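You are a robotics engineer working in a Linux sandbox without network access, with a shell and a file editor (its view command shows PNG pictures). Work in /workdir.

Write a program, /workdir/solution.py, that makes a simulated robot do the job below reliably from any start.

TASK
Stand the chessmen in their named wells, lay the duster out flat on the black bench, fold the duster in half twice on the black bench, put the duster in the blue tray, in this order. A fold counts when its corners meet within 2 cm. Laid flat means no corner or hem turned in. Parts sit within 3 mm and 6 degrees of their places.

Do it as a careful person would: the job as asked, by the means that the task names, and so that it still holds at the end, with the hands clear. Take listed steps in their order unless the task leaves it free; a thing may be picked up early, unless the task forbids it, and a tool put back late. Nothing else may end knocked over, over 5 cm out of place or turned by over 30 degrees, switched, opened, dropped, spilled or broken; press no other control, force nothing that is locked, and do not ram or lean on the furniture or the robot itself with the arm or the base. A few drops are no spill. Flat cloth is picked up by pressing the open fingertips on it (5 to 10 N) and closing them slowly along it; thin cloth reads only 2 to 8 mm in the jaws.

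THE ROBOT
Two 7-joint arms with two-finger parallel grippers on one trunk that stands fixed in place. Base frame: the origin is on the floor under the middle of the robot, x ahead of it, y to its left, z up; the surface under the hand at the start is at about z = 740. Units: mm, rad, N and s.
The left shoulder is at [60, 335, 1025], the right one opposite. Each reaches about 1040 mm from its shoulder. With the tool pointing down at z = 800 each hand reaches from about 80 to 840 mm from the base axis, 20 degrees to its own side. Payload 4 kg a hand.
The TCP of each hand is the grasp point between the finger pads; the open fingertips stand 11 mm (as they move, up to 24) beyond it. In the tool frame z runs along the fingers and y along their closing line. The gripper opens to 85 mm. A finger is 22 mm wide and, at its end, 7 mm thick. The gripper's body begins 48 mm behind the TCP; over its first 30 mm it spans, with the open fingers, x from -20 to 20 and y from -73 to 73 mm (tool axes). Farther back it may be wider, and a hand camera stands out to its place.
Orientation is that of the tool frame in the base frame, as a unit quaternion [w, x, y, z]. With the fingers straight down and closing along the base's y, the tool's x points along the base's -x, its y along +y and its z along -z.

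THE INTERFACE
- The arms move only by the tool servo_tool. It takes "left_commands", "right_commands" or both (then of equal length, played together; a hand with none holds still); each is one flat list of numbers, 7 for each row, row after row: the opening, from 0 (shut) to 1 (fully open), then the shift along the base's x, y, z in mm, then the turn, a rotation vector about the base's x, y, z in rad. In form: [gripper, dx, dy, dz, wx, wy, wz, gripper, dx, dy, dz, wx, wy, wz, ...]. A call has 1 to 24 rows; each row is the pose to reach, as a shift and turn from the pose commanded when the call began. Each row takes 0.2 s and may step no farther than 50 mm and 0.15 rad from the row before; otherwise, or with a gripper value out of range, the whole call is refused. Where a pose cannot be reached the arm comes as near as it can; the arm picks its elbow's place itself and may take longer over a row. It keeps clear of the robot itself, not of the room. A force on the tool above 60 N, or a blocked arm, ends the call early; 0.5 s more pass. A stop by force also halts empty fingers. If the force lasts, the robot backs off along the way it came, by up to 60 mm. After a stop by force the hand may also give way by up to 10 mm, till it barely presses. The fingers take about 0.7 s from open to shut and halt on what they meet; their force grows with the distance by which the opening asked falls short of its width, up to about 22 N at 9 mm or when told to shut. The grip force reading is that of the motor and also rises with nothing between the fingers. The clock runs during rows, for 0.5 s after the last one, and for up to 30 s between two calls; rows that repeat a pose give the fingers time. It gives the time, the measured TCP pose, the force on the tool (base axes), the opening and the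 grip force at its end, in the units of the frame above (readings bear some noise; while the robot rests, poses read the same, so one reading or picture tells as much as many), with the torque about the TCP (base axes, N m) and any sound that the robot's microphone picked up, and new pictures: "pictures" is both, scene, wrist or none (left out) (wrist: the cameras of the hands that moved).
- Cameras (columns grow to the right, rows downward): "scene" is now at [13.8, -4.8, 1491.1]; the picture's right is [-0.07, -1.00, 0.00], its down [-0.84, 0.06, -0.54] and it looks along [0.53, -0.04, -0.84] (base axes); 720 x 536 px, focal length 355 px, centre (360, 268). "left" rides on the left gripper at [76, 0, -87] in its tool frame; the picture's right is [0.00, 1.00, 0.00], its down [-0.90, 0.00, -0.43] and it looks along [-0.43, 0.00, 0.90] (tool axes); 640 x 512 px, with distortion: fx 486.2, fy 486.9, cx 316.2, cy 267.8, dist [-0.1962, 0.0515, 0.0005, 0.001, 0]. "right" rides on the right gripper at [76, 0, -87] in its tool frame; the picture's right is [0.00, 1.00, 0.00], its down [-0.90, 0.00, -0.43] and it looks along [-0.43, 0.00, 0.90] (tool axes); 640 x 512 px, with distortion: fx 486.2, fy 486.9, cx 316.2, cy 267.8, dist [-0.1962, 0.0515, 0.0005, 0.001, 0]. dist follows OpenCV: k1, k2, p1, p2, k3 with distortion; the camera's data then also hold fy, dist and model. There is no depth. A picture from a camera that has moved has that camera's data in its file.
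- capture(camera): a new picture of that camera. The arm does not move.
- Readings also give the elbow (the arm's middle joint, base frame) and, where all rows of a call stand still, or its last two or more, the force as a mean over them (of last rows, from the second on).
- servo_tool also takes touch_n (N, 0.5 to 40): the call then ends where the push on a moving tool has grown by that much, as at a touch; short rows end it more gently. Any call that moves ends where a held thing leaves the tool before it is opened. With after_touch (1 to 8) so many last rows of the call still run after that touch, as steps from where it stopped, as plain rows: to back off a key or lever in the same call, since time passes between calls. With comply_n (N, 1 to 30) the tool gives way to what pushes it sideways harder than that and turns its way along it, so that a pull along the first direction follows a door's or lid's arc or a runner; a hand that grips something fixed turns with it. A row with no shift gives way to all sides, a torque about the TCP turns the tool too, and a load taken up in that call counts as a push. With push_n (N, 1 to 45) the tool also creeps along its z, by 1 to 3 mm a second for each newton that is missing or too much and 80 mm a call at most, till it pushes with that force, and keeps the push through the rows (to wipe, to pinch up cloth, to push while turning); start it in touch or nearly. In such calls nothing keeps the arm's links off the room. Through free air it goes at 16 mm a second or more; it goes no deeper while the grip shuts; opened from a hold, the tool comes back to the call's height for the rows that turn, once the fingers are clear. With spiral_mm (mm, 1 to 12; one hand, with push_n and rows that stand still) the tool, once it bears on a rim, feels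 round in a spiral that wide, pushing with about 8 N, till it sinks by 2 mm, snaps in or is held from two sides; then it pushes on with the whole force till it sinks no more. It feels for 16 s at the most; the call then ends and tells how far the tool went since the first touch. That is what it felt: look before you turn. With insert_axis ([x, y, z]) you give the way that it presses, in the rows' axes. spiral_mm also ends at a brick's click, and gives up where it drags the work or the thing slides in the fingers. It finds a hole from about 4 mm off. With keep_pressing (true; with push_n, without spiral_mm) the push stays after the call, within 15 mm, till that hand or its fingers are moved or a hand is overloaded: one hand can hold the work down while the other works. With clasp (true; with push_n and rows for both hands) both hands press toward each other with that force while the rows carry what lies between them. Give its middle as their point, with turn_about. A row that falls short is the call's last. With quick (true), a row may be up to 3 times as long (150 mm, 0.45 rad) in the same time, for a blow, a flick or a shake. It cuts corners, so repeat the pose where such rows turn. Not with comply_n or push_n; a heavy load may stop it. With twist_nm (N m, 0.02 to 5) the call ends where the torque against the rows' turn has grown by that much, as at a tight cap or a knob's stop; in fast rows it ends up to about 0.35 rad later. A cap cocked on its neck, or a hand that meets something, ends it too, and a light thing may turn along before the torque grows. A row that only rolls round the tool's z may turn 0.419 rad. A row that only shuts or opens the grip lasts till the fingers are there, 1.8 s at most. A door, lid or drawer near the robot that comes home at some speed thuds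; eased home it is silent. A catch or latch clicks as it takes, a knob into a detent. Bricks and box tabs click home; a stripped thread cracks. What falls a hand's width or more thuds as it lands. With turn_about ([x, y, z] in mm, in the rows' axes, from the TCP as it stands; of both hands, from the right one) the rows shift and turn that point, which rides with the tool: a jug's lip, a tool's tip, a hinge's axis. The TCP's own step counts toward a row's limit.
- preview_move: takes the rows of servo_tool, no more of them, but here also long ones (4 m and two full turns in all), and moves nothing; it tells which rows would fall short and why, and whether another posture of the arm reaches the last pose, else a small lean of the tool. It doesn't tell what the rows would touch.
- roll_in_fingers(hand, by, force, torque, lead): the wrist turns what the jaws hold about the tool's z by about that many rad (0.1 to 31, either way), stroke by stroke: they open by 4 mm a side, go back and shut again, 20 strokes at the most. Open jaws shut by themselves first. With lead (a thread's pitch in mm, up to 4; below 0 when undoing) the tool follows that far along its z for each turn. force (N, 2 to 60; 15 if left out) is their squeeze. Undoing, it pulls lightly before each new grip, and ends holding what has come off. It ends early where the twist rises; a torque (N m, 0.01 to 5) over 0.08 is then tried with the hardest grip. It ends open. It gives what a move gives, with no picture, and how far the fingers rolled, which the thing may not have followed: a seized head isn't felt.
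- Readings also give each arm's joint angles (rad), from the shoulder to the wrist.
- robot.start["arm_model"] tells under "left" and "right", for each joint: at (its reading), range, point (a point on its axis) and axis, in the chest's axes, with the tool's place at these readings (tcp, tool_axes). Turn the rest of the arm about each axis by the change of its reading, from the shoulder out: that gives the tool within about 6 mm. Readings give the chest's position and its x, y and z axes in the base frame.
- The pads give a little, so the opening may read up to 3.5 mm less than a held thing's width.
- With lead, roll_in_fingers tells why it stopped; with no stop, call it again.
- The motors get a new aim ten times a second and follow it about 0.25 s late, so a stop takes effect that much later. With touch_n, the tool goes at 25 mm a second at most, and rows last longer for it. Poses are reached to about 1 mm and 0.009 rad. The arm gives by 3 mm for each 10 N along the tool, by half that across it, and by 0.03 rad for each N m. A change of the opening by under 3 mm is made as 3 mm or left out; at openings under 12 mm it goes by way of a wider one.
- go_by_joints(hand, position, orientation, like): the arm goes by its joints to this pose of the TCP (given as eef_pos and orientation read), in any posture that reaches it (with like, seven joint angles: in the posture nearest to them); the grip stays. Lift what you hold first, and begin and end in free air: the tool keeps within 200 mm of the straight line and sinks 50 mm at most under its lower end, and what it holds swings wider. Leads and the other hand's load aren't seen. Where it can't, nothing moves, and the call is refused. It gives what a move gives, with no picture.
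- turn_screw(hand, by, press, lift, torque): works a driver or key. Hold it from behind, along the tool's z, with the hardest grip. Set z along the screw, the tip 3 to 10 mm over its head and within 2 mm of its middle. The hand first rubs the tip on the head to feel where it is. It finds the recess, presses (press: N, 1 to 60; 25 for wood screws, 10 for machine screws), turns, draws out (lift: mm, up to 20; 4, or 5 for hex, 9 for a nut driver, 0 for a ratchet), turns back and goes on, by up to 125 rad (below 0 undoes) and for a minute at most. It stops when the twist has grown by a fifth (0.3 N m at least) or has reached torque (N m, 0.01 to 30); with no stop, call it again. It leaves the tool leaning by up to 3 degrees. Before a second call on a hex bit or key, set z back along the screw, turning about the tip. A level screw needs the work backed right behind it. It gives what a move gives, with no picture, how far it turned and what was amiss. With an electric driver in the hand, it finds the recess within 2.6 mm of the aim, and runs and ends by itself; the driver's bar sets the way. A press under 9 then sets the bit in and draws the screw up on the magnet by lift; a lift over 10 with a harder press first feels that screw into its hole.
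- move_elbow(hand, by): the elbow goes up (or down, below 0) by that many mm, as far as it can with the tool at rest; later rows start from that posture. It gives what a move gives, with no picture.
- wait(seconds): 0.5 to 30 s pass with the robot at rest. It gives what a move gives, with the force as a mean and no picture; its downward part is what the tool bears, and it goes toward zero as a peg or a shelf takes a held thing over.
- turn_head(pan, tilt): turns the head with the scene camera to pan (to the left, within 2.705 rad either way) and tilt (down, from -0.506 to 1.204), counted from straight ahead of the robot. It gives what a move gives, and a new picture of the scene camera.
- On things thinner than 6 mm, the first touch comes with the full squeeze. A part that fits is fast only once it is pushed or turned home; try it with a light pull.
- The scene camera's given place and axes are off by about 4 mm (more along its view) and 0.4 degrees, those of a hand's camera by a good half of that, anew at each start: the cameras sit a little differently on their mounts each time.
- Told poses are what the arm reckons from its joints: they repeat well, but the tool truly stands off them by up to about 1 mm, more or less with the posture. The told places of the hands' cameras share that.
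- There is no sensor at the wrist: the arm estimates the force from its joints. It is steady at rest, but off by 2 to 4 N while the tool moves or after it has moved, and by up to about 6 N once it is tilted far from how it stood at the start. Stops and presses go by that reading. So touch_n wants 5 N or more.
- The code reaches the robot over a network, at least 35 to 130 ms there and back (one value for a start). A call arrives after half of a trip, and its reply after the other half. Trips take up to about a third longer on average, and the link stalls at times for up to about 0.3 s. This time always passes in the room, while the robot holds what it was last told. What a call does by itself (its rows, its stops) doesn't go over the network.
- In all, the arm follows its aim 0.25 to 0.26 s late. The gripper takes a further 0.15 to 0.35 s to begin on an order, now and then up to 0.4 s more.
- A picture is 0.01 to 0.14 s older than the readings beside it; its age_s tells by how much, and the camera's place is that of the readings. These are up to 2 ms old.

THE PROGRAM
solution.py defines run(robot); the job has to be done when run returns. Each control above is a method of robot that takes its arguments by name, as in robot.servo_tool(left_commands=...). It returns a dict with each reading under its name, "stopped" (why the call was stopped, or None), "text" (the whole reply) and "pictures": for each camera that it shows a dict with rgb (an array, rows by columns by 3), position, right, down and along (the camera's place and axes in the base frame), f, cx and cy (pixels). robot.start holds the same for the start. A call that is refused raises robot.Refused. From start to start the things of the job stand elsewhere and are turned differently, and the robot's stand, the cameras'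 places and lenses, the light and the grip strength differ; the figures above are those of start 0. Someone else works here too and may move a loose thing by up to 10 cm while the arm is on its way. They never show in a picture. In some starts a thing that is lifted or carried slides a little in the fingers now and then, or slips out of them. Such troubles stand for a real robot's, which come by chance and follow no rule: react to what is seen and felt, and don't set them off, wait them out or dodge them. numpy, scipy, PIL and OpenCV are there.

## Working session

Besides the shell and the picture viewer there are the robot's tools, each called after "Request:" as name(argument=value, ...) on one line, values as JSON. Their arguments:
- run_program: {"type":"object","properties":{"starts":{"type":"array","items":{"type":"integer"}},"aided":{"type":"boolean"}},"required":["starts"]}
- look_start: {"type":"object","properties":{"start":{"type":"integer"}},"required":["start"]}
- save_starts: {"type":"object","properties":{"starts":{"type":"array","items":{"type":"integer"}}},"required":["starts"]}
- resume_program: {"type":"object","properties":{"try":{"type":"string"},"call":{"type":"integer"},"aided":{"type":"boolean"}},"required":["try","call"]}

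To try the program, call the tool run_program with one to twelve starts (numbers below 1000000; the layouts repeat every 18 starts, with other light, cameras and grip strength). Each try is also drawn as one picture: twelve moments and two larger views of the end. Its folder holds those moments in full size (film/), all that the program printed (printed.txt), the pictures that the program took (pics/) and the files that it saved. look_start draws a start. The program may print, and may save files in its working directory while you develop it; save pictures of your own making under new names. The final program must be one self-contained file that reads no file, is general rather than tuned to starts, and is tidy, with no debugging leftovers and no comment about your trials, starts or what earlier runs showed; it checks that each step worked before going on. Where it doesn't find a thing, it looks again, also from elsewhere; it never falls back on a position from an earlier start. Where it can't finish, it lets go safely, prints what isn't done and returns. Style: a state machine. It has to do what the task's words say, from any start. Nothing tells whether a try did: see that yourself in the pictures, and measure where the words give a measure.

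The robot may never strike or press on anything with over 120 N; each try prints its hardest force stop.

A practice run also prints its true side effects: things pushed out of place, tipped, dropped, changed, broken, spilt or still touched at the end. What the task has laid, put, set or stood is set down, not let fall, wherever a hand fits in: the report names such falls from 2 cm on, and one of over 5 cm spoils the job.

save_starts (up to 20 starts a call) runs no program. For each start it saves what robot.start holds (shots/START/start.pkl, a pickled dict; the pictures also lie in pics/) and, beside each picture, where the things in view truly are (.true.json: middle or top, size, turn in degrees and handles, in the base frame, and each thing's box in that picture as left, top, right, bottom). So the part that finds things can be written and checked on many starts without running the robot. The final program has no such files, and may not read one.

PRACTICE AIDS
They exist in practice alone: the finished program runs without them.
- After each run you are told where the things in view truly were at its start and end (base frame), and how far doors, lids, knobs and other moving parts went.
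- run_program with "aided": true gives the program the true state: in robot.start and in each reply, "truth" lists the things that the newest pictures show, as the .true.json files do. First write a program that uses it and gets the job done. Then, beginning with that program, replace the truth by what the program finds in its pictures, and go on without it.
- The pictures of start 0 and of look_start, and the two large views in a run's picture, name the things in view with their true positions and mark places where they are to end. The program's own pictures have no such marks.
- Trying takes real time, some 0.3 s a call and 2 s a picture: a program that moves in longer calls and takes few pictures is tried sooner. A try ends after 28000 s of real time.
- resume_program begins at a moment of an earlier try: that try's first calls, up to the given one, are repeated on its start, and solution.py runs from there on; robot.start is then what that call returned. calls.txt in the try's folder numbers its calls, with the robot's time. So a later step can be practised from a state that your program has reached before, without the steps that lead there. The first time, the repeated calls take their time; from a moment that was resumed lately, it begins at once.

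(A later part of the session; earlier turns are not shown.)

```bash
cd /workdir; sed -n 300,598p src/m_clothjob.py
```

```text
                grip, position, frame = path[-1]
                path += [(grip, position + t * shift, turn(t * rotvec) @ frame)
                         for t in np.arange(1, count + 1) / count]
        self.body.play({arm: path[1:] for arm, path in paths.items()}, tolerance=14)

    def press(self, holds, force=PRESS):
        self.body.servo({h.arm: [[h.arm.grip / FULL_OPENING, 0, 0, 0, 0, 0, 0]] * 8 for h in holds},
                        push_n=force)

    def hover(self, holds, poses):
        """Brings the open hands to poses over their holds, and makes sure that the duster is still there."""
        for arm in self.body.arms:
            if all(hold.arm is not arm for hold in holds):
                self.travel(arm, *self.stand_by(arm))
        present = {arm: (arm.position, arm.frame) for arm in self.body.arms}
        for hold, pose in sorted(zip(holds, poses), key=lambda pair: -self.body.gap_between({**present, pair[0].arm: pair[1]})):
            hold.arm.grip = hold.opening
            self.travel(hold.arm, *pose)
            if len(holds) > 1:
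                hold.arm.raise_elbow()
        view = self.body.look(hold.arm.name)
        if self.shape.has_moved(view, fingers_in(view, hold.arm) | arms_in(view, [self.body.other(hold.arm)])):
            raise Setback('the duster is not where it was')

    def pinch(self, holds, middle, lifts):
        """Presses the open fingertips on the cloth and closes them along it.

        Meanwhile each hand gives way toward `middle`, so that two do not pull at each other.
        """
        for hold in holds:
            hold.arm.grip = hold.opening
        self.glide({h.arm: [h.pose(35)] for h in holds})
        self.glide({h.arm: [h.pose(6)] for h in holds}, 10)
        self.press(holds)
        rows = {}
        for hold in holds:
            openings, way = [*np.linspace(hold.opening, 15, 5)[1:], 0, 0, 0], hold.giving_way(middle)
            rows[hold.arm] = [[o / FULL_OPENING, *way * (1 - o / hold.opening), 0, 0, 0, 0] for o in openings]
            hold.arm.grip = 0.0
        self.body.servo(rows, push_n=PRESS)
        self.body.servo({h.arm: [[0, 0, 0, rise, 0, 0, 0] for rise in lifts] for h in holds})
        for h in holds: flog('  pinched',h.arm.name,h.place,h.opening,h.arm.opening) #DBG

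    def take_up(self, holds, lifts=(6, 14, 22, 30)):
        """Pinches at all the holds, deeper in the cloth where it fails."""
        missing, middle = holds, np.mean([hold.place for hold in holds], 0)
        for _ in range(3):
            self.pinch(missing, middle, lifts)
            missing = [hold for hold in holds if hold.arm.opening < 1.55]
            if not missing:
                return
            for hold in missing:
                hold.place, hold.opening = hold.place + 6 * hold.body, hold.opening + 7
                hold.arm.set_grip(hold.opening)
        raise Setback('the duster could not be pinched')

    def pick_up(self, carry):
        self.hover(carry.holds, [hold.pose(110) for hold in carry.holds])
        self.take_up(carry.holds)
        carry.follow_hands()

    def check_grip(self, carry):
        if min(arm.opening for arm in carry.arms) < 0.9:
            raise Setback('the duster slipped from the fingers')

    def tension(self):
        bar = unit(self.left.position - self.right.position)
        return (self.right.reading('contact_force') - self.left.reading('contact_force')) @ bar / 2

    def stretch(self, carry, widest):
        """Draws the hands apart, step by step, until the cloth between them is just taut."""
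        for _ in range(30):
            apart = self.left.position - self.right.position
            carry.width, tension = np.linalg.norm(apart), self.tension()
            if tension > 3.2 or carry.width > widest:
                break
            self.body.servo({arm: [[0, *3 * arm.side * unit(apart), 0, 0, 0]] for arm in carry.arms})
            self.check_grip(carry)
        flog('  stretched',carry.width,tension,self.left.opening,self.right.opening) #DBG
        carry.width -= max(tension - 2.5, 0)

    def shake(self, carry):
        swing = at_height(45 * left_of(carry.bar()), 0)
        rows = [[0, *(k * swing), 0, 0, 0] for k in (1, 1, -1, -1, 1, 1, -1, -1, 0, 0, 0, 0, 0)]
        self.body.servo({arm: rows for arm in carry.arms}, quick=True)

    def unpinch(self, carry, forward):
        """Presses the fingertips down and opens them, which spreads the pleat again."""
        self.press(carry.holds, 5.0)
        rows = {}
        for hold in carry.holds:
            steps = hold.spreading(hold.arm.frame, forward, carry.end(hold) * carry.bar())
            rows[hold.arm] = [[opening / FULL_OPENING, *shift, 0, 0, 0] for opening, shift in steps]
            hold.arm.grip = hold.opening
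        self.body.servo(rows, push_n=5.0)
        self.body.servo({arm: [[arm.grip / FULL_OPENING, 0, 0, rise, 0, 0, 0]
                               for rise in (10, 25, 60, 100, 140)] for arm in carry.arms})

    def fit_in(self, carry, laying, forward):
        """Shifts the stations aside or back, and narrows the hands if need be, till they have room to let go."""
        obstacles = self.obstacles()

        def room(hold, stations):
            poses = carry.poses(hold, stations)
            position, frame = poses[-1]
            passing = [(0, a + t * (b - a)) for (a, _), (b, _) in zip(poses, poses[1:]) for t in (0.2, 0.4, 0.6, 0.8, 1)]
            passing += [(opening, position + shift)
                        for opening, shift in hold.spreading(frame, forward, carry.end(hold) * carry.bar())]
            return min(hand_clearance(place, frame, opening, obstacles) for opening, place in passing)

        width = carry.width
        changes = itertools.product((0, 10, 20, 35, 50, 80) if width > 220 else [0], (0, 15, 30, 50), range(-35, 36, 7))
        for narrower, short, aside in sorted(changes, key=lambda change: np.abs(change) @ (5, 1, 1)):
            carry.width, shift = width - narrower, aside * self.lane.axes[:, 1]
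            stations = [(middle + shift, *rest) for middle, *rest in laying[:-3]]
            stations += [(middle + shift - short * forward, *rest) for middle, *rest in laying[-3:]]
            if all(room(hold, stations[-4:]) > 7 for hold in carry.holds):
                flog('  fit in',f'{aside}/{short}',carry.width) #DBG
                return stations
        raise Setback('there is no room to lay the duster down')

    def clear_place(self, coming_from):
        """A free place on the bench for the duster in a heap, with a free way to it."""
        places = Plan((self.front + 150, -300), (640, 160), 15.0).points.reshape(-1, 2)
        gaps = [plate.distance(places) for plate in (self.stand, self.tray) if plate]
        for man in self.loose_places():
            gaps.append(np.linalg.norm(places - man, axis=1) - 30)
            gaps.append(np.min([np.linalg.norm(coming_from + t * (places - coming_from) - man, axis=1)
                                for t in (0.25, 0.5, 0.75)], 0) + 60)
        costs = np.sum(np.exp(-np.array(gaps) / 50), 0) + np.linalg.norm(places - (480, -60), axis=1) / 2500
        return places[costs.argmin()]

    def put_down(self):
        """Lowers the duster onto a free place, if a hand holds it, and opens that hand."""
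        holding = [arm for arm in self.body.arms if arm.grip == 0 and arm.opening > 0.9]
        for arm in self.body.arms:
            if arm not in holding and arm.grip == 0:
                arm.set_grip(30)
        if not holding:
            return
        if len(holding) == 1:
            other = self.body.other(holding[0])
            self.travel(other, *self.stand_by(other))
        middle = np.mean([arm.fingertips for arm in holding], 0)
        goal = self.clear_place(middle[:2])
        high = max(middle[2], BENCH_Z + 260)
        shifts = [(middle[:2], high), (goal + (50, 0), high), (goal - (30, 0), BENCH_Z + 30)]
        self.glide({arm: [fingertip_pose(arm, at_height(arm.fingertips[:2] - middle[:2] + place, height),
                                         tool_frame(swing_and_yaw(arm.frame)[1]))
                          for place, height in shifts] for arm in holding})
        for arm in holding:
            arm.set_grip(30)


class Cloth(Handling):
    """States that lay out, fold and put away the duster."""

    def __init__(self, robot):
        super().__init__(robot)
        self.last_area = 0.0
        self.stalls = 0       # how often in a row the duster has lain nearly flat, but not quite
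        self.creases = []     # for each fold made so far, the side of the duster that its crease is on
        self.scoops = 0       # how often the folded duster has been scooped up and laid down again
        self.folded = False   # whether it has been seen to lie squared up on the bench
        self.expected = None  # where the duster should be

    def find_duster(self):
        """Looks where the duster and the things around it are, and chooses a place to lay it out."""
        self.heap = None
        if self.failures or self.loose_places():
            self.survey_bench()
        self.measure_tray(TRAY_STANCES[1:2])
        self.choose_lane()
        self.expected = middle_of(self.spot_duster())
        return self.examine

    def examine(self):
        """Scans the duster and decides on the next step. Ends the work if it lies folded in the tray."""
        shape, folds = self.examine_at(self.expected), len(self.creases)
        overhangs = shape.outline[:, 0].min() < self.front - 4
        untidiness, mendable = shape.untidiness(self.creases), 1.7 if folds == 2 and self.scoops < 4 else 1
        if untidiness > mendable or overhangs or self.failures > 3 or self.scoops > 6:
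            self.creases, self.scoops, self.folded = [], 0, False
            return self.move_duster if self.tray.distance(shape.centre) < 0 else self.spread
        self.folded |= self.scoops > 0 and untidiness <= 1
        if not self.folded:
            return (self.first_fold, self.second_fold, self.square_up)[folds]
        self.measure_tray(TRAY_STANCES[1:2])
        flog('  tray margin',self.tray.distance(shape.outline).max()) #DBG
        return None if untidiness <= 1 and self.tray.distance(shape.outline).max() < -4 else self.put_in_tray

    def laid(self, place):
        """Notes that a step went through, and goes on to look at its result."""
        self.expected, self.failures = place, 0
        return self.examine

    def move_duster(self):
        """Lifts the duster by any place that the fingers can get at, and lays it on a free place."""
        shape, obstacles, options = self.shape, self.obstacles(), []
        depth = ndimage.distance_transform_edt(shape.mask)[::12, ::12]
        places = shape.plan.points[::12, ::12][depth > min(25, 0.7 * depth.max())]
        for place, arm in itertools.product(places, self.body.arms):
            cost = shape.height_at(place) / 15 + np.linalg.norm(place - shape.centre) / 30
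            for way in heading(bearing(place - arm.shoulder[:2]) + np.arange(1, 5) * np.pi / 4).T:
                hold = Hold(arm, place, way, 56)
                gap = hand_clearance(*hold.pose(), hold.opening, obstacles)
                if gap > 9:
                    options.append((cost + 60 / gap + 3 * arm.strain(*hold.pose()), hold))
        for _, hold in sorted(options, key=lambda option: option[0] + self.whim()):
            carry, goal = Carry([hold]), self.clear_place(hold.place)
            stations = [(place, rise, 1, UPRIGHT) for place, rise in (
                (hold.place, 180), (hold.place, 350), (goal + (70, 0), 350), (goal + (40, 0), 190), (goal - (45, 0), 18))]
            if self.arrange(carry, stations, [[(abs(angle), angle) for angle in (0, 0.8, -0.8)]]) < np.inf:
                self.pick_up(carry)
                self.glide(carry.ways(stations), 30)
                self.unpinch(carry, heading(np.pi))
                return self.laid(goal)
        raise Setback('the duster is out of reach')

    @staticmethod
    def hold_at(arm, spot, hem=None):
        """A pinch near a spot. Its pleat runs along the `hem` that the hands share, else into the cloth."""
        if hem is None:
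            inset, opening = (40, 56) if spot.is_tip else (16, 46)
            return Hold(arm, spot.place + inset * spot.inward, spot.inward, opening)
        across = left_of(hem) * np.sign(left_of(hem) @ spot.inward)
        return Hold(arm, spot.place + 37 * across + 16 * spot.is_tip * hem, spot.inward, 48, hem)

    def pair_cost(self, a, b, corners):
        """Low for two spots, `b` counter-clockwise from `a`, that are likely to lie on one hem."""
        shape, length, along = self.shape, np.linalg.norm(b.place - a.place), unit(b.place - a.place)
        if length < 120:
            return np.inf
        cost = sum(min(spot.doubt, 3.5 + 0.3 * spot.doubt) for spot in (a, b))
        if self.stalls % 3 == 2 and a.is_tip and b.is_tip:
            cost *= -0.5  # a corner that hanging does not mend is pressed flat by being held
        if shape.joined(a, b):
            cost += (2 + 2 * (shape.area > 0.85 * SIDE ** 2)) * (2 - a.is_tip - b.is_tip) - length / 45
        elif a.is_tip and b.is_tip and not shape.joined(b, a):
            facing = min(a.inward @ along, -b.inward @ along)
            cost += 4 - min(length, SIDE) / 70 + 20 * max(facing - 0.8, 0) + 8 * (length > SIDE + 12)
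        elif not (a.is_tip or b.is_tip) and any(shape.joined(a, c) and shape.joined(c, b) for c in corners):
            cost += 10 - length / 70
        else:
            return np.inf
        if shape.area > 0.7 * SIDE ** 2:
            as_before = abs(along @ self.lane.axes[:, 1]) > 0.7 and shape.area < self.last_area + 0.02 * SIDE ** 2
            cost += shape.folds_facing(along) / 40 + 6 * as_before
        return cost

    def laying(self, trail, length):
        """Stations that drag the hanging duster down onto the lane, or in over the bench's front edge."""
        lane = self.lane
        if trail > 0:
            end = max(min(SIDE / 2 + 18, lane.back - 110) - length, lane.front + 95)
            start = min(end + length + 145, lane.back)
            profile = [(start, length + 45), (start - 10, length - 10), (start - 110, length - 75),
                       (end + 80, 45), (end - 12, 26), (end, 11)]
        else:
            edge = lane.front
            end = np.clip(edge + length + 25, SIDE / 2 - 62, max(650 - lane.centre[0], SIDE / 2 - 62))
            profile = [(edge - 35, length + 45), (edge - 35, 100), (edge + 30, 45), (end - 50, 28),
                       (end + 12, 26), (end, 11)]
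        return [(lane.place((along, 0), BENCH_Z)[:2], rise, 1, UPRIGHT) for along, rise in profile]

    def plan_spread(self, spots, arms, trail=None):
        """Cost, carry and stations for hanging the duster by one or two spots and laying it out."""
        a, b = spots[0], spots[-1]
        hems = [a.hems[1], b.hems[0]] if self.shape.joined(a, b) else [None, None]
        holds = sorted(map(self.hold_at, arms, spots, hems), key=lambda hold: -hold.arm.side)
        carry, (forward, across) = Carry(holds), self.lane.axes.T
        if 0 < carry.width < 135:
            return (np.inf,)
        if len(holds) > 1:
            carry.swing = wrap(bearing(across) - bearing(carry.bar(0)))
            ahead = -left_of(carry.bar(0))
            sides = [hold.body @ ahead for hold in holds]
            trail = np.sign(sum(sides) + 0.004 * (self.shape.centre - carry.middle) @ ahead)
            tips = {arm: spot.is_tip for arm, spot in zip(arms, spots)}
            goals = [forward * (np.sign(side) if abs(side) > 0.3 else trail) - across * hold.arm.side * tips[hold.arm]
                     for hold, side in zip(holds, sides)]
            angles = [carry.swing if hems[0] is not None else wrap(bearing(goal) - hold.yaw)
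                      for goal, hold in zip(goals, holds)]
        else:
            angles = [wrap(bearing(forward * trail) - holds[0].yaw)]
        turns = [[(2 * abs(angle) * (1 - share), angle * share) for share in (1, 0.75, 0.5, 0.25)] for angle in angles]
        by_corners = len(spots) > 1 and all(spot.is_tip and spot.doubt < 6 for spot in spots)
        length = 255 if by_corners else 310 if len(spots) > 1 else 350
        rising = carry.rising(self.lane.place((120 if trail > 0 else -100, 0), BENCH_Z)[:2], length + 70)
        laying = self.laying(trail, length)
        return self.arrange(carry, rising + laying, turns) + 0.8 * (trail > 0), carry, rising, laying

    def best_spread(self):
        tips, best = self.shape.tips()[:7], (np.inf,)
        corners = [tip for tip in tips if tip.doubt < 4]
        options = [(14 + min(tip.doubt, 3.5 + 0.3 * tip.doubt) + 15 * max(self.shape.area / SIDE ** 2 - 0.45, 0) - 1.5 * trail,
                    [tip], [arm], trail) for tip in tips[:4] for arm in self.body.arms for trail in (-1, 1)]
        for a, b in itertools.permutations(tips + self.shape.hems(), 2):
            cost = self.pair_cost(a, b, corners)
```

```bash
cd /workdir; cat src/h_duster.py; cat src/a_head.py
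```

```text
# ---------------------------------------------------------------- the duster's shape

SIDE = 290.0
FLAT_SIDE = 293.0  # as its outline measures when it lies flat
CLOTH_Z = BENCH_Z + 1.0


def fit_line(points):
    """A point on the best line, its direction (first point to last) and the points' scatter."""
    middle = points.mean(0)
    direction = np.linalg.svd(points - middle, full_matrices=False)[2][0]
    direction *= np.sign(direction @ (points[-1] - points[0])) or 1
    return middle, direction, np.std((points - middle) @ left_of(direction))


def crossing(a, along_a, b, along_b):
    slant = left_of(along_a) @ along_b
    return b + along_b * (left_of(along_a) @ (a - b)) / (slant if abs(slant) > 0.05 else 0.05)


class Spot:
    """A place on the duster's outline: a corner or a piece of hem, unless `doubt` is high."""

    def __init__(self, index, place, hems, marks, scales):
        self.index, self.place, self.hems, self.marks = index, place, hems, np.array(marks)
        self.inward = unit(left_of(hems[1] - hems[0]))
        self.is_tip = hems[0] @ hems[1] > -0.9
        self.doubt = float(np.sum(np.log1p((self.marks / scales) ** 2)) + self.is_tip * 10 * max(abs(marks[0]) - 0.3, 0))


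def weave(view, yellow):
    """The cloth's fine texture, free of shading and of even contrast."""
    inside = ndimage.binary_erosion(yellow).astype(np.float32)
    shade = np.log(view.rgb[..., :2].mean(2, dtype=np.float32) + 10) * inside

    def smoothed(sigma):
        return cv2.GaussianBlur(shade, (0, 0), sigma) / (cv2.GaussianBlur(inside, (0, 0), sigma) + 1e-4)

    texture = (smoothed(0.8) - smoothed(2.8)) * inside
    return texture / np.sqrt(cv2.GaussianBlur(texture ** 2, (0, 0), 3.5) + 1e-5)


class Stereo:
    """Several views of the duster; `hidden` marks for each what the fingers cover."""

    def __init__(self, views, hidden):
        self.views, self.masks = views, [yellow_mask(view) for view in views]
        self.layers = [np.dstack([weave(view, mask), signed_distance(mask | covered | ~view.valid),
                                  view.valid & ~covered]).astype(np.float32)
                       for view, mask, covered in zip(views, self.masks, hidden)]

    def compare(self, points):
        """For each point: how well the views agree on the weave there, how many pixels it lies
        outside the duster in any of them, and how many of them show it."""
        texture, outside, known = np.moveaxis(
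            [view.sample(layer, points) for view, layer in zip(self.views, self.layers)], -1, 0)
        count, outside = known.sum(0), outside.max(0)
        agreement = (texture.sum(0) ** 2 - (texture ** 2).sum(0)) / np.maximum(count * (count - 1), 6)
        return agreement * ((outside <= 0) & (count > 1.5)), outside, count


class Shape:
    """The duster on the bench, from several views: its outline and its height everywhere."""

    def __init__(self, stereo, around):
        places = np.concatenate([view.on_plane(np.argwhere(mask)[::20, ::-1], CLOTH_Z)[:, :2]
                                 for view, mask in zip(stereo.views, stereo.masks)])
        places = places[np.abs(places - around).max(1) < 330]
        if len(places) < 100:
            raise Setback('the duster is not to be seen')
        self.plan = plan = Plan(np.round(places.min(0)) - 25, np.round(places.max(0)) + 25, 1.0)
        levels = np.cumsum(np.linspace(1.2, 2.6, 42)) - 5.2
        matches, inside = [], np.zeros(plan.shape, bool)
        for level in levels:
            match, outside, count = stereo.compare(at_height(plan.points, CLOTH_Z + level))
            weight = cv2.GaussianBlur(np.float32((outside <= 0) & (count > 1.5)), (0, 0), 3.5) + 0.15
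            match = (cv2.GaussianBlur(match, (0, 0), 3.5) + 0.4 * cv2.GaussianBlur(match, (0, 0), 9)) / weight
            matches.append(np.where(outside < 1.5, match, -1))
            inside |= (outside <= 0) & (count > 0.5 + (level > 2)) & (level > -1)
        found = blobs(inside, 2000)
        if not found:
            raise Setback('the duster is not to be seen')
        self.mask = np.zeros(plan.shape, bool)
        self.mask[found[0][:, 1], found[0][:, 0]] = True
        self.mask = ndimage.binary_fill_holes(self.mask)
        self.area, self.centre = float(self.mask.sum()), plan.places(found[0].mean(0))
        self.outline = self._outline()
        self.height = self._height(np.array(matches), levels)
        chords = np.roll(self.outline, -6, 0) - np.roll(self.outline, 6, 0)
        bearings = np.arctan2(chords[:, 1], chords[:, 0])
        self.bend = wrap(np.roll(bearings, -6) - np.roll(bearings, 6))
        self.inward = heading(bearings + np.pi / 2).T
        self.rim = np.median([self.height_at(self.outline + depth * self.inward) for depth in (4, 8, 12)], 0)

    def _height(self, matches, levels):
        """The best matching level in each cell, counted from where the cloth lies lowest."""
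        best = np.clip(matches.argmax(0), 1, len(levels) - 2)
        before, top, after = (np.take_along_axis(matches, best[None] + k, 0)[0] for k in (-1, 0, 1))
        between = np.clip(0.5 * (before - after) / np.minimum(before + after - 2 * top, -1e-6), -0.5, 0.5)
        height = cv2.medianBlur(np.interp(best + between, np.arange(len(levels)), levels).astype(np.float32), 5)
        core = ndimage.binary_erosion(self.mask, iterations=3)
        height = height[tuple(ndimage.distance_transform_edt(~core, return_distances=False, return_indices=True))]
        low = height[core & (height < 2.0)]
        self.floor = float(np.percentile(low, 35)) if len(low) > 1500 else 0.0
        return height - self.floor

    def _outline(self):
        """The outline, counter-clockwise, a point to the millimetre."""
        contours, _ = cv2.findContours(self.mask.astype(np.uint8), cv2.RETR_EXTERNAL, cv2.CHAIN_APPROX_NONE)
        points = ndimage.gaussian_filter1d(self.plan.places(max(contours, key=len)[:, 0]), 1.0, 0, mode='wrap')
        if cv2.contourArea(points.astype(np.float32), True) < 0:
            points = points[::-1]
        loop = np.concatenate([points, points[:1]])
        marks = np.append(0, np.cumsum(np.linalg.norm(np.diff(loop, axis=0), axis=1)))
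        return np.stack([np.interp(np.arange(0, marks[-1] - 0.5), marks, c) for c in loop.T], 1)

    def stretch(self, first, last):
        return self.outline[np.arange(first, last) % len(self.outline)]

    def covers(self, points):
        return self.plan.value(self.mask, points) > 0.5

    def height_at(self, points):
        return self.plan.value(self.height, points)

    @property
    def surface(self):
        sparse = self.mask[::6, ::6]
        return at_height(self.plan.points[::6, ::6][sparse], CLOTH_Z + self.height[::6, ::6][sparse])

    def corners(self):
        """The corners of the four-sided figure that fits the outline, counter-clockwise."""
        corners = cv2.boxPoints(cv2.minAreaRect(self.outline.astype(np.float32))).astype(float)
        if cv2.contourArea(corners.astype(np.float32), True) < 0:
            corners = corners[::-1]
        for reach in (30, 14, 8):
            lines = []
            for a, b in zip(corners, np.roll(corners, -1, 0)):
                along = unit(b - a)
                run, off = (self.outline - a) @ along / np.linalg.norm(b - a), (self.outline - a) @ left_of(along)
                near = (np.abs(run - 0.5) < 0.42) & (np.abs(off) < reach)
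                lines.append(fit_line(self.outline[near])[:2] if near.sum() > 30 else (a, along))
            corners = np.array([crossing(*lines[k - 1], *lines[k]) for k in range(4)])
        return corners

    def untidiness(self, creases):
        """Under one if the duster lies flat, or neatly folded with creases on these sides: its outline is
        then a full rectangle of the right size, sharp at the duster's own corners, and nothing stands up."""
        corners, folds = self.corners(), len(creases)
        sides = np.roll(corners, -1, 0) - corners
        lengths = np.linalg.norm(sides, axis=1)

        def off_creases(points):
            return np.all([points @ side < (corners @ side).max() - 40 for side in creases], 0) & np.ones(points.shape[:-1], bool)

        excess = np.sort(lengths) - FLAT_SIDE / np.array([(1, 1, 1, 1), (2, 2, 1, 1), (2, 2, 2, 2)][folds])
        beyond = np.max([(self.outline - a) @ -left_of(unit(side)) for a, side in zip(corners, sides)], 0)
        missing = np.linalg.norm(self.outline - corners[:, None], axis=2).min(1)
        skew = np.sum(sides * np.roll(sides, 1, 0), 1) / (lengths * np.roll(lengths, 1))
        heights = self.height[ndimage.binary_erosion(self.mask, iterations=4) & off_creases(self.plan.points)]
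        marks = [excess.max() / (11, 12, 7.5)[folds], -excess.min() / (11, 11, 20)[folds],
                 np.max(np.abs(beyond) / np.where(off_creases(self.outline), (8, 8, 6.5)[folds], 16)),
                 np.max(missing / np.where(off_creases(corners), (7, 8.5, 6)[folds], 22)),
                 np.abs(skew).max() / (0.1, 0.12, 0.18)[folds],
                 np.subtract(*np.percentile(heights, [99.5, 10])) / (12, 13, 10.5)[folds],
                 (1 - 2 ** folds * self.area / FLAT_SIDE ** 2) / (0.009, 0.07, 0.13)[folds]]
        flog('  untidy',folds,np.round(marks,2).tolist(),lengths) #DBG
        return max(marks)

    def has_moved(self, view, hidden):
        """Whether a new view shows the duster elsewhere."""
        cells, heights = self.plan.points[self.mask], self.height[self.mask]
        points = np.concatenate([at_height(cells, CLOTH_Z + share * heights) for share in (0, 0.5, 1)])
        pixels = np.round(view.project(points)).astype(int)
        pixels = pixels[((pixels >= 0) & (pixels < view.valid.shape[::-1])).all(1)]
        expected = np.zeros(view.valid.shape, bool)
        expected[pixels[:, 1], pixels[:, 0]] = True
        expected, yellow, clear = grow(expected, 3), yellow_mask(view), view.valid & ~grow(hidden, 14)
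        wrong = (expected & ~grow(yellow, 16)) | (yellow & ~grow(expected, 12))
        flog('  moved?',np.sum(wrong & clear)/max(np.sum(expected & clear),1),np.sum(expected & clear)) #DBG
        return np.sum(wrong & clear) > 0.08 * np.sum(expected & clear) + 1500

    def tips(self):
        before = self.outline - np.roll(self.outline, 14, 0)
        after = np.roll(self.outline, -14, 0) - self.outline
        bend = wrap(np.arctan2(*after.T[::-1]) - np.arctan2(*before.T[::-1]))
        peaks = (bend == ndimage.maximum_filter1d(bend, 25, mode='wrap')) & (bend > 0.6)
        return sorted((self._tip(k) for k in np.flatnonzero(peaks)), key=lambda tip: tip.doubt)

    def _tip(self, k):
        sides = self.stretch(k - 30, k - 3)[::-1], self.stretch(k + 4, k + 31)
        (a, along_a, scatter_a), (b, along_b, scatter_b) = map(fit_line, sides)
        angle = np.arccos(np.clip(along_a @ along_b, -1, 1))
        rounding = np.linalg.norm(self.stretch(k - 4, k + 5) - crossing(a, along_a, b, along_b), axis=1).min()
        steps = Plan((4, 4), (36, 36), 2).points.reshape(-1, 2)
        heights = self.height_at(self.outline[k] + steps[steps.sum(1) < 52] @ [along_a, along_b])
        marks = [angle - np.pi / 2, max(rounding - 1.5, 0), max(scatter_a, scatter_b),
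                 max(np.median(heights), 0), np.subtract(*np.percentile(heights, [90, 10]))]
        return Spot(k, self.outline[k], (along_a, along_b), marks, [0.22, 1.6, 0.6, 2.5, 4.0])

    def hems(self):
        """Spots along the outline where it runs straight and low."""
        spots, steps = [], Plan((-18, 4), (19, 44), 2).points.reshape(-1, 2)
        for k in range(0, len(self.outline), 10):
            _, along, scatter = fit_line(self.stretch(k - 16, k + 17))
            heights = self.height_at(self.outline[k] + steps @ [along, left_of(along)])
            marks = [scatter, max(np.median(heights), 0), np.subtract(*np.percentile(heights, [90, 10]))]
            if scatter < 1.0 and self.rim[k] < 6:
                spots.append(Spot(k, self.outline[k], (-along, along), marks, [0.6, 2.5, 5.0]))
        return spots

    def joined(self, a, b):
        """Whether one smooth, low hem runs counter-clockwise from spot `a` to spot `b`."""
        length = (b.index - a.index) % len(self.outline)
        between = (a.index + np.arange(16 * a.is_tip, length - 16 * b.is_tip)) % len(self.outline)
        return 40 < length < SIDE + 20 and np.abs(self.bend[between]).max() < 0.3 and np.median(self.rim[between]) < 3.2

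    def folds_facing(self, way):
        """How many millimetres of the outline are folds that face this way or the opposite one."""
        return np.sum(np.clip((self.rim - 2) / 3, 0, 1) * (self.inward @ way) ** 4)
"""Stand the chessmen in their wells, then lay out, fold and put away the duster.

Units are mm, rad and N, in the robot's base frame. The job is a state machine (class Job);
every state looks before it acts and checks its own result.
"""
import contextlib
import copy
import itertools

import cv2
import numpy as np
from scipy import ndimage
from scipy.optimize import least_squares, linear_sum_assignment
from scipy.spatial.transform import Rotation

UP = np.array([0.0, 0.0, 1.0])
BENCH_Z = 740.0


class Setback(Exception):
    """A step did not work; the state machine looks again and retries."""


# ---------------------------------------------------------------- geometry

def unit(v):
    v = np.asarray(v, float)
    return v / max(np.linalg.norm(v), 1e-9)


def wrap(angle, period=2 * np.pi):
    return (angle + period / 2) % period - period / 2


def heading(angle):
    return np.array([np.cos(angle), np.sin(angle)])


def bearing(v):
    return float(np.arctan2(v[1], v[0]))


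def left_of(v):
    return np.array([-v[1], v[0]])


def at_height(xy, z):
    """Points in the plane, lifted to height z."""
    xy = np.asarray(xy, float)[..., :2]
    return np.concatenate([xy, np.broadcast_to(z, xy.shape[:-1])[..., None]], -1)


def turn(rotvec):
    return Rotation.from_rotvec(rotvec).as_matrix()


def turn_z(angle):
    return turn([0.0, 0.0, angle])


def rotvec_of(matrix):
    return Rotation.from_matrix(matrix).as_rotvec()


TOOL_DOWN = np.diag([-1.0, 1.0, -1.0])


def tool_frame(yaw, lean=0.0):
    """Fingers down, the camera looking toward `yaw`; `lean` swings the fingers that way too."""
    return turn_z(yaw) @ TOOL_DOWN @ turn([0.0, -lean, 0.0])


def swing_and_yaw(frame):
    """Splits a tool frame into a swing away from straight down and a yaw."""
    axis = np.cross(-UP, frame[:, 2])
    swing = unit(axis) * np.arctan2(np.linalg.norm(axis), -frame[2, 2])
    return swing, bearing(-(turn(-swing) @ frame)[:, 0])
```

```bash
cd /workdir; cat src/b_arm.py; cat src/j_workplace.py
```

```text
# ---------------------------------------------------------------- arms

FULL_OPENING = 85.0
UPPER_ARM, FOREARM, WRIST_TO_TCP = 421.0, 314.4, 309.5
ROWS_PER_CALL = 20


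def fingertip_reach(opening):
    """How far the fingertips stand beyond the TCP at this opening."""
    return np.interp(opening, [0, 20, 43, 65, 85], [24.0, 23.6, 21.6, 17.5, 11.0])


class Arm:
    """One arm: its readings, what it can reach, and straight paths for it."""

    def __init__(self, body, name):
        self.body, self.name = body, name
        self.side = 1 if name == 'left' else -1
        self.shoulder = np.array([60.0, 335.0 * self.side, 1025.0])
        self.grip = min(self.opening, FULL_OPENING)

    def reading(self, key):
        return np.array(self.body.readings[f'{self.name}_{key}'], float)

    @property
    def position(self):
        return self.reading('eef_pos')

    @property
    def frame(self):
        return Rotation.from_quat(np.roll(self.reading('orientation'), -1)).as_matrix()

    @property
    def opening(self):
        return float(self.reading('opening'))

    @property
    def fingertips(self):
        return self.position + fingertip_reach(self.opening) * self.frame[:, 2]

    @property
    def roll(self):
        return np.pi - self.side * self.reading('joint angles')[6]

    def posture(self, position, frame):
        """With the elbow up: shoulder-to-wrist span, wrist bend, wrist roll (0..2 pi), and the
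        upper arm's bearing and rise."""
        reach = np.asarray(position, float) - WRIST_TO_TCP * frame[:, 2] - self.shoulder
        span = np.linalg.norm(reach)
        cos_rise = (UPPER_ARM ** 2 + span ** 2 - FOREARM ** 2) / (2 * UPPER_ARM * span)
        rise = np.arccos(np.clip(cos_rise, -1, 1)) + np.arcsin(reach[2] / span)
        elbow = UPPER_ARM * np.append(np.cos(rise) * unit(reach[:2]), np.sin(rise))
        forearm = unit(reach - elbow)
        hinge = unit(np.cross(forearm, frame[:, 2]))
        bend = np.arccos(np.clip(forearm @ frame[:, 2], -1, 1))
        roll = np.arctan2(-hinge @ frame[:, 0], hinge @ frame[:, 1]) % (2 * np.pi)
        return span, bend, roll, bearing(reach), rise

    def can_reach(self, position, frame):
        span, bend, roll, _, _ = self.posture(position, frame)
        return 256 < span < 718 and 0.25 < bend < 1.95 and abs(roll - np.pi) < 2.85

    def strain(self, position, frame):
        """Zero for an easy pose, one at the limit of a joint; an upright upper arm adds a little."""
        span, bend, roll, _, rise = self.posture(position, frame)
        return max(0, (span - 640) / 75, (330 - span) / 70, (bend - 1.6) / 0.35, (0.6 - bend) / 0.35,
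                   (abs(roll - np.pi) - 1.9) / 0.8, min((rise - 1.25) / 0.35, 0.7))

    def high_elbow(self, position, frame):
        _, _, _, toward, rise = self.posture(position, frame)
        return self.shoulder + UPPER_ARM * np.append(np.cos(rise) * heading(toward), np.sin(rise))

    def links(self, position, frame):
        """Points along the arm and the hand, and at the camera, with the elbow up."""
        elbow = self.high_elbow(position, frame)
        wrist, steps = position - WRIST_TO_TCP * frame[:, 2], np.linspace(0, 1, 9)[:, None]
        bumps = position + np.array([(50, 0, -105), (45, 0, -160), (0, 25, -70), (0, -25, -70)]) @ frame.T
        return np.concatenate([elbow + 0.5 * steps[::2] * (self.shoulder - elbow), elbow + steps * (wrist - elbow),
                               wrist + 0.7 * steps * (position - wrist), bumps])

    def raise_elbow(self):
        """Swings the elbow up, out of the other arm's way, if it has drifted aside."""
        if np.linalg.norm(self.reading('elbow') - self.high_elbow(self.position, self.frame)) > 45:
            before=self.reading('elbow') #DBG
            self.body.call('move_elbow', hand=self.name, by=150)
            flog('  elbow',self.name,before,self.reading('elbow'),self.high_elbow(self.position, self.frame)) #DBG

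    def straighten(self):
        """Brings the elbow back up if the arm has wound itself into an odd posture."""
        joints = self.reading('joint angles')
        span, bend, roll, toward, rise = self.posture(self.position, self.frame)
        if max(abs(joints[0] + self.side * toward), abs(joints[2]), abs(joints[4])) > 1.3:
            elbow = np.arccos(np.clip((span ** 2 - UPPER_ARM ** 2 - FOREARM ** 2) / (2 * UPPER_ARM * FOREARM), -1, 1))
            like = [-self.side * toward, np.pi / 2 - rise, 0, elbow, 0, bend, self.side * (np.pi - roll)]
            flog('straighten',self.name,joints,np.array(like)) #DBG
            self.body.call('go_by_joints', hand=self.name, position=self.position.tolist(),
                           orientation=self.reading('orientation').tolist(), like=[float(q) for q in like])

    def path(self, waypoints, step=45.0, start=None):
        """Rows (grip, position, frame) through waypoints (position, frame), either may be None.

        The wrist turns the way round that keeps its last joint in range.
        """
        position, frame, roll = self.position if start is None else start, self.frame, self.roll
        swing, yaw = swing_and_yaw(frame)
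        toward = bearing(position - WRIST_TO_TCP * frame[:, 2] - self.reading('elbow'))
        rows = []
        for goal, goal_frame in waypoints:
            goal = position if goal is None else np.asarray(goal, float)
            keep_frame = goal_frame is None
            goal_frame = frame if keep_frame else goal_frame
            goal_swing, goal_yaw = swing_and_yaw(goal_frame)
            _, _, goal_roll, goal_toward, _ = self.posture(goal, goal_frame)
            expected = 0.0 if keep_frame else goal_roll - roll + wrap(goal_toward - toward)
            yaw_change = expected + wrap(goal_yaw - yaw - expected)
            swing_change = np.linalg.norm(goal_swing - swing)
            count = int(np.ceil(max(np.linalg.norm(goal - position) / step,
                                    (abs(yaw_change) + swing_change) / 0.14, 1)))
            for t in np.arange(1, count + 1) / count:
                between = turn(swing + t * (goal_swing - swing)) @ tool_frame(yaw + t * yaw_change)
                rows.append((self.grip, position + t * (goal - position), between))
            roll += yaw_change - wrap(goal_toward - toward)
            position, frame, swing, yaw, toward = goal, goal_frame, goal_swing, goal_yaw, goal_toward
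        return rows

    def move(self, *waypoints, step=45.0, grip=None):
        if grip is not None:
            self.grip = grip
        self.body.play({self: self.path(waypoints, step)})

    def shift(self, by, step=45.0, **options):
        """A straight move relative to the commanded pose. Tells whether it was stopped."""
        count = int(np.clip(np.ceil(np.linalg.norm(by) / step), 1, 24))
        rows = [[self.grip / FULL_OPENING, *np.multiply(by, (k + 1) / count), 0, 0, 0]
                for k in range(count)]
        return self.body.servo({self: rows}, **options)

    def set_grip(self, opening, rows=1, **options):
        steps = np.linspace(self.grip, opening, rows + 1)[1:]
        self.grip = opening
        self.body.servo({self: [[g / FULL_OPENING, 0, 0, 0, 0, 0, 0] for g in steps]}, **options)


class Body:
    """The robot: both arms, the head and the cameras."""

    def __init__(self, robot):
        self.robot = robot
        self.readings = dict(robot.start)
        self.left, self.right = Arm(self, 'left'), Arm(self, 'right')
        self.arms = (self.left, self.right)
        self.mount_errors = {}

    def call(self, control, **arguments):
        try:
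            reply = getattr(self.robot, control)(**arguments)
        except self.robot.Refused as refusal:
            raise Setback(f'{control} was refused: {refusal}') from refusal
        self.readings.update(reply)
        trace(self,control,arguments) #DBG
        return reply

    def servo(self, rows_by_arm, **options):
        commands = {f'{arm.name}_commands': [float(v) for row in rows for v in row]
                    for arm, rows in rows_by_arm.items()}
        return bool(self.call('servo_tool', **commands, **options)['stopped'])

    def play(self, paths, tolerance=8.0):
        """Plays the arms' paths together, and raises a Setback if one does not get there."""
        count = max(len(path) for path in paths.values())
        bases = {arm: (arm.position, arm.frame) for arm in paths}
        for first in range(0, count, ROWS_PER_CALL):
            rows = {arm: [] for arm in paths}
            for arm, path in paths.items():
                origin, origin_frame = bases[arm]
                for k in range(first, min(first + ROWS_PER_CALL, count)):
                    grip, position, frame = path[min(k, len(path) - 1)]
                    rows[arm].append([grip / FULL_OPENING, *(position - origin),
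                                      *rotvec_of(frame @ origin_frame.T)])
                arm.grip, bases[arm] = grip, (position, frame)
            stopped = self.servo(rows)
            for arm, (position, frame) in bases.items():
                if (np.linalg.norm(arm.position - position) > tolerance
                        or np.linalg.norm(rotvec_of(frame @ arm.frame.T)) > 0.08):
                    why = self.readings['stopped'] if stopped else 'out of reach'
                    flog('short',arm.name,arm.position,position,rotvec_of(frame @ arm.frame.T)*57,arm.reading('joint angles'),self.readings['stopped']) #DBG
                    raise Setback(f'the {arm.name} hand did not arrive: {why}')

    def other(self, arm):
        return self.left if arm is self.right else self.right

    def gap_between(self, poses):
        """How near the middle lines of the two arms come, given a pose for each."""
        left, right = (arm.links(*poses[arm]) for arm in self.arms)
        return np.linalg.norm(left[:, None] - right, axis=2).min()

    def look(self, camera):
        picture = self.call('capture', camera=camera)['pictures'][camera]
        return View(picture, self.mount_errors.get(camera))

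    def aim_head(self, point):
        """Turns the head toward a point and returns its view."""
        pan = bearing(point)
        tilt = min(np.arctan2(1490.0 - point[2], np.hypot(point[0], point[1])), 1.2)
        return View(self.call('turn_head', pan=pan, tilt=float(tilt))['pictures']['scene'])


# ---------------------------------------------------------------- the workplace

CAMERA_IN_TOOL = np.array([76.0, 0.0, -87.0])


class Workplace:
    """What is known about the bench, and safe ways over it."""

    def __init__(self, robot):
        self.body = Body(robot)
        self.left, self.right = self.body.arms
        self.front = self.stand = self.leaflet = self.tray = None
        self.labels = None   # the name of each well
        self.seated = set()  # the wells that have their chessmen
        self.loose = []      # the other chessmen
        self.spots = []      # red things that are not recognised yet
        self.heap = None     # points on the duster, while it is only in the way
        self.failures = 0    # setbacks since the job last got on
        self.chance = np.random.default_rng(0)

    def whim(self):
        """A cost by chance that grows with the failures, so that a plan that failed is not just repeated."""
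        return self.chance.uniform(0, min(self.failures, 4))

    def seated_man(self, well):
        return Man(KINDS[self.labels[well]], self.stand.place(WELLS[well], WELL_FLOOR), turn_z(self.stand.yaw))

    @property
    def men(self):
        return self.loose + [self.seated_man(well) for well in self.seated]

    def loose_places(self):
        return [man.middle[:2] for man in self.loose] + self.spots

    def others(self, man):
        return [other for other in self.men if not man or np.linalg.norm(other.middle - man.middle) > 10]

    def obstacles(self, but=None):
        """Points on everything that the hands must keep clear of."""
        points = [np.zeros((0, 3)), *(man.envelope for man in self.others(but))]
        points += [Man(KINDS['KING'], at_height(spot, BENCH_Z), np.eye(3)).envelope for spot in self.spots]
        if self.stand:
            points.append(self.stand.place(Plan(-Stand.half, Stand.half + 1, 10).points.reshape(-1, 2)))
        if self.leaflet:
            points.append(self.leaflet.points)
        if self.tray:
            points.append(self.tray.place(edge_model(Tray.half, 0)[0][::2]))
        if self.heap is not None:
            points.append(self.heap)
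        return np.concatenate(points)

    def travel(self, arm, goal, frame, load=None, step=45.0):
        """Goes up, over and down to a pose, at the lowest height that is clear.

        `load` holds points of what is carried, in the tool frame.
        """
        goal, start, points = np.asarray(goal, float), arm.position, self.obstacles()
        outward = unit((start + goal)[:2] / 2 - arm.shoulder[:2])

        def safe(position, row_frame):
            if (not 250 < arm.posture(position, row_frame)[0] < 728
                    or lowest_point(position, row_frame, arm.grip) < BENCH_Z + 14
                    or hand_clearance(position, row_frame, arm.grip, points) < 14):
                return False
            if load is None:
                return True
            carried = position + load @ row_frame.T
            near = points[np.linalg.norm(points - carried.mean(0), axis=1) < 80]
            return (carried[:, 2].min() > BENCH_Z + 14
                    and np.linalg.norm(near[:, None] - carried, axis=2).min(initial=np.inf) > 14)

        lowest = min(start[2], goal[2])
        for rise, bow in itertools.product(np.arange(0, 330, 20), (0, 70)):
            height = lowest + rise
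            first, last = at_height(start, max(height, start[2])), at_height(goal, max(height, goal[2]))
            across = [(last, frame)]
            if bow:
                across.insert(0, ((first + last) / 2 + at_height(bow * outward, 0), None))
            if all(safe(*row[1:]) for row in arm.path(across, 25.0, start=first)):
                ends = [(first, None)] if first[2] > start[2] + 1 else []
                return arm.move(*ends, *across, *([(goal, frame)] if last[2] > goal[2] + 1 else []), step=step)
        raise Setback(f'there is no clear way for the {arm.name} hand')

    def park(self, *arms):
        """Takes the hands out of the head camera's view of the bench."""
        for arm in arms or self.body.arms:
            place = np.array([380.0, 560.0 if arm is self.left else -480.0, 1060.0])
            if np.linalg.norm(arm.position - place) > 20:
                self.travel(arm, place, tool_frame(arm.side * np.pi / 2))
                arm.straighten()

    def look_poses(self, arm, target, distance, slant, yaws, lean=0.0):
        """Hand poses (yaw, position, frame) from which its camera sees the target `slant` off the vertical."""
        points, poses = self.obstacles(), []
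        for yaw in yaws:
            frame = tool_frame(yaw, max(slant - 0.42, lean))
            eye = target + distance * at_height(-np.sin(slant) * heading(yaw), np.cos(slant))
            position = eye - frame @ CAMERA_IN_TOOL
            if arm.can_reach(position, frame) and hand_clearance(position, frame, arm.grip, points) > 18:
                poses.append((yaw, position, frame))
        return poses

    def effort(self, arm, position, frame):
        """A measure of how far the wrist must turn for a pose, and of how near its limit it gets."""
        roll = arm.posture(position, frame)[2]
        return abs(roll - arm.roll) + 4 * max(abs(roll - np.pi) - 2.3, 0)

    def look_down(self, arm, target, distance):
        """A view of a place from above, and what the fingers hide in it; None if it is out of reach."""
        arm.grip = FULL_OPENING
        poses = self.look_poses(arm, target, distance, 0.1, np.arange(12) * np.pi / 6, lean=-0.3)
        if not poses:
            return None
        self.travel(arm, *min(poses, key=lambda pose: self.effort(arm, *pose[1:]) + 2 * self.whim())[1:])
        view = self.body.look(arm.name)
        return view, fingers_in(view, arm)

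    def overviews(self, point):
        """Views of the bench, each with what the robot hides in it: first the head's, then the hands'."""
        self.park()
        for aside in (0, 0.4, -0.4):
            view = self.body.aim_head(turn_z(aside) @ at_height(point, BENCH_Z))
            yield view, arms_in(view, self.body.arms)
        for arm in self.body.arms[::1 if point[1] > 0 else -1]:
            for x, y in ((400, 480), (620, 480), (620, 110), (400, 110)):
                sight = self.look_down(arm, np.array([x, arm.side * y, BENCH_Z]), 470)
                if sight:
                    yield sight
            self.park(arm)

    def known_red(self, view, margin, but=None):
        return grow(silhouette(view, [part for man in self.others(but) for part in man.parts]), margin)

    def note_stand(self, view, hidden):
        """Looks for the stand in an overview, and notes it if it is new or has moved."""
        if self.leaflet:
            hidden = hidden | silhouette(view, [self.leaflet.solid]) & ~silhouette(view, [self.stand.solid] if self.stand else [])
        stand, strength = search_stand(view, hidden, (250, -350), (850, 700))
        flog('stand seen',stand.pose,strength) #DBG
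        if strength > 0.3 and not self.stand:
            self.stand = stand
        elif strength > 0.3 and np.linalg.norm(stand.centre - self.stand.centre) > 20:
            self.stand = Stand(*stand.centre, self.stand.yaw + wrap(stand.yaw - self.stand.yaw, np.pi))
        return strength > 0.3

    def note_red(self, view, hidden):
        """Forgets the loose chessmen that an overview shows to be gone, and notes new red things."""
        red, shown = red_mask(view) & ~hidden, view.valid & ~hidden
        if self.leaflet:
            printed = silhouette(view, [self.leaflet.solid])
            red &= ~(printed & grow(white_mask(view, hidden), 3)) & ~ndimage.binary_erosion(printed, iterations=8)
        slack = 0.012 * view.f
        missing = shown & ~grow(red | yellow_mask(view), slack)
        self.loose = [man for man in self.loose
                      if np.sum(missing[outline := silhouette(view, man.parts)]) <= 0.3 * outline.sum()]
        for spot in red_spots(view, red & ~self.known_red(view, slack)):
            if all(np.linalg.norm(spot - other) > 30 for other in self.spots):
                self.spots.append(spot)
        flog('red',len(self.loose),len(self.seated),'spots',np.array(self.spots)) #DBG

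    def survey_bench(self):
        """Looks for the leaflet, the stand and the chessmen; the more has failed, the farther it looks."""
        self.spots, found = [], False
        for count, (view, hidden) in enumerate(self.overviews((480, 170))):
            found = found or self.note_stand(view, hidden)
            if count < 3 and not self.leaflet:
                self.leaflet = find_leaflet(view, hidden | grow(silhouette(view, [self.stand.solid] if found else []), 3))
            self.note_red(view, hidden)
            if found and (len(self.men) + len(self.spots) >= len(WELLS) or count >= 4 * (self.failures - 1)):
                break
        return found
```

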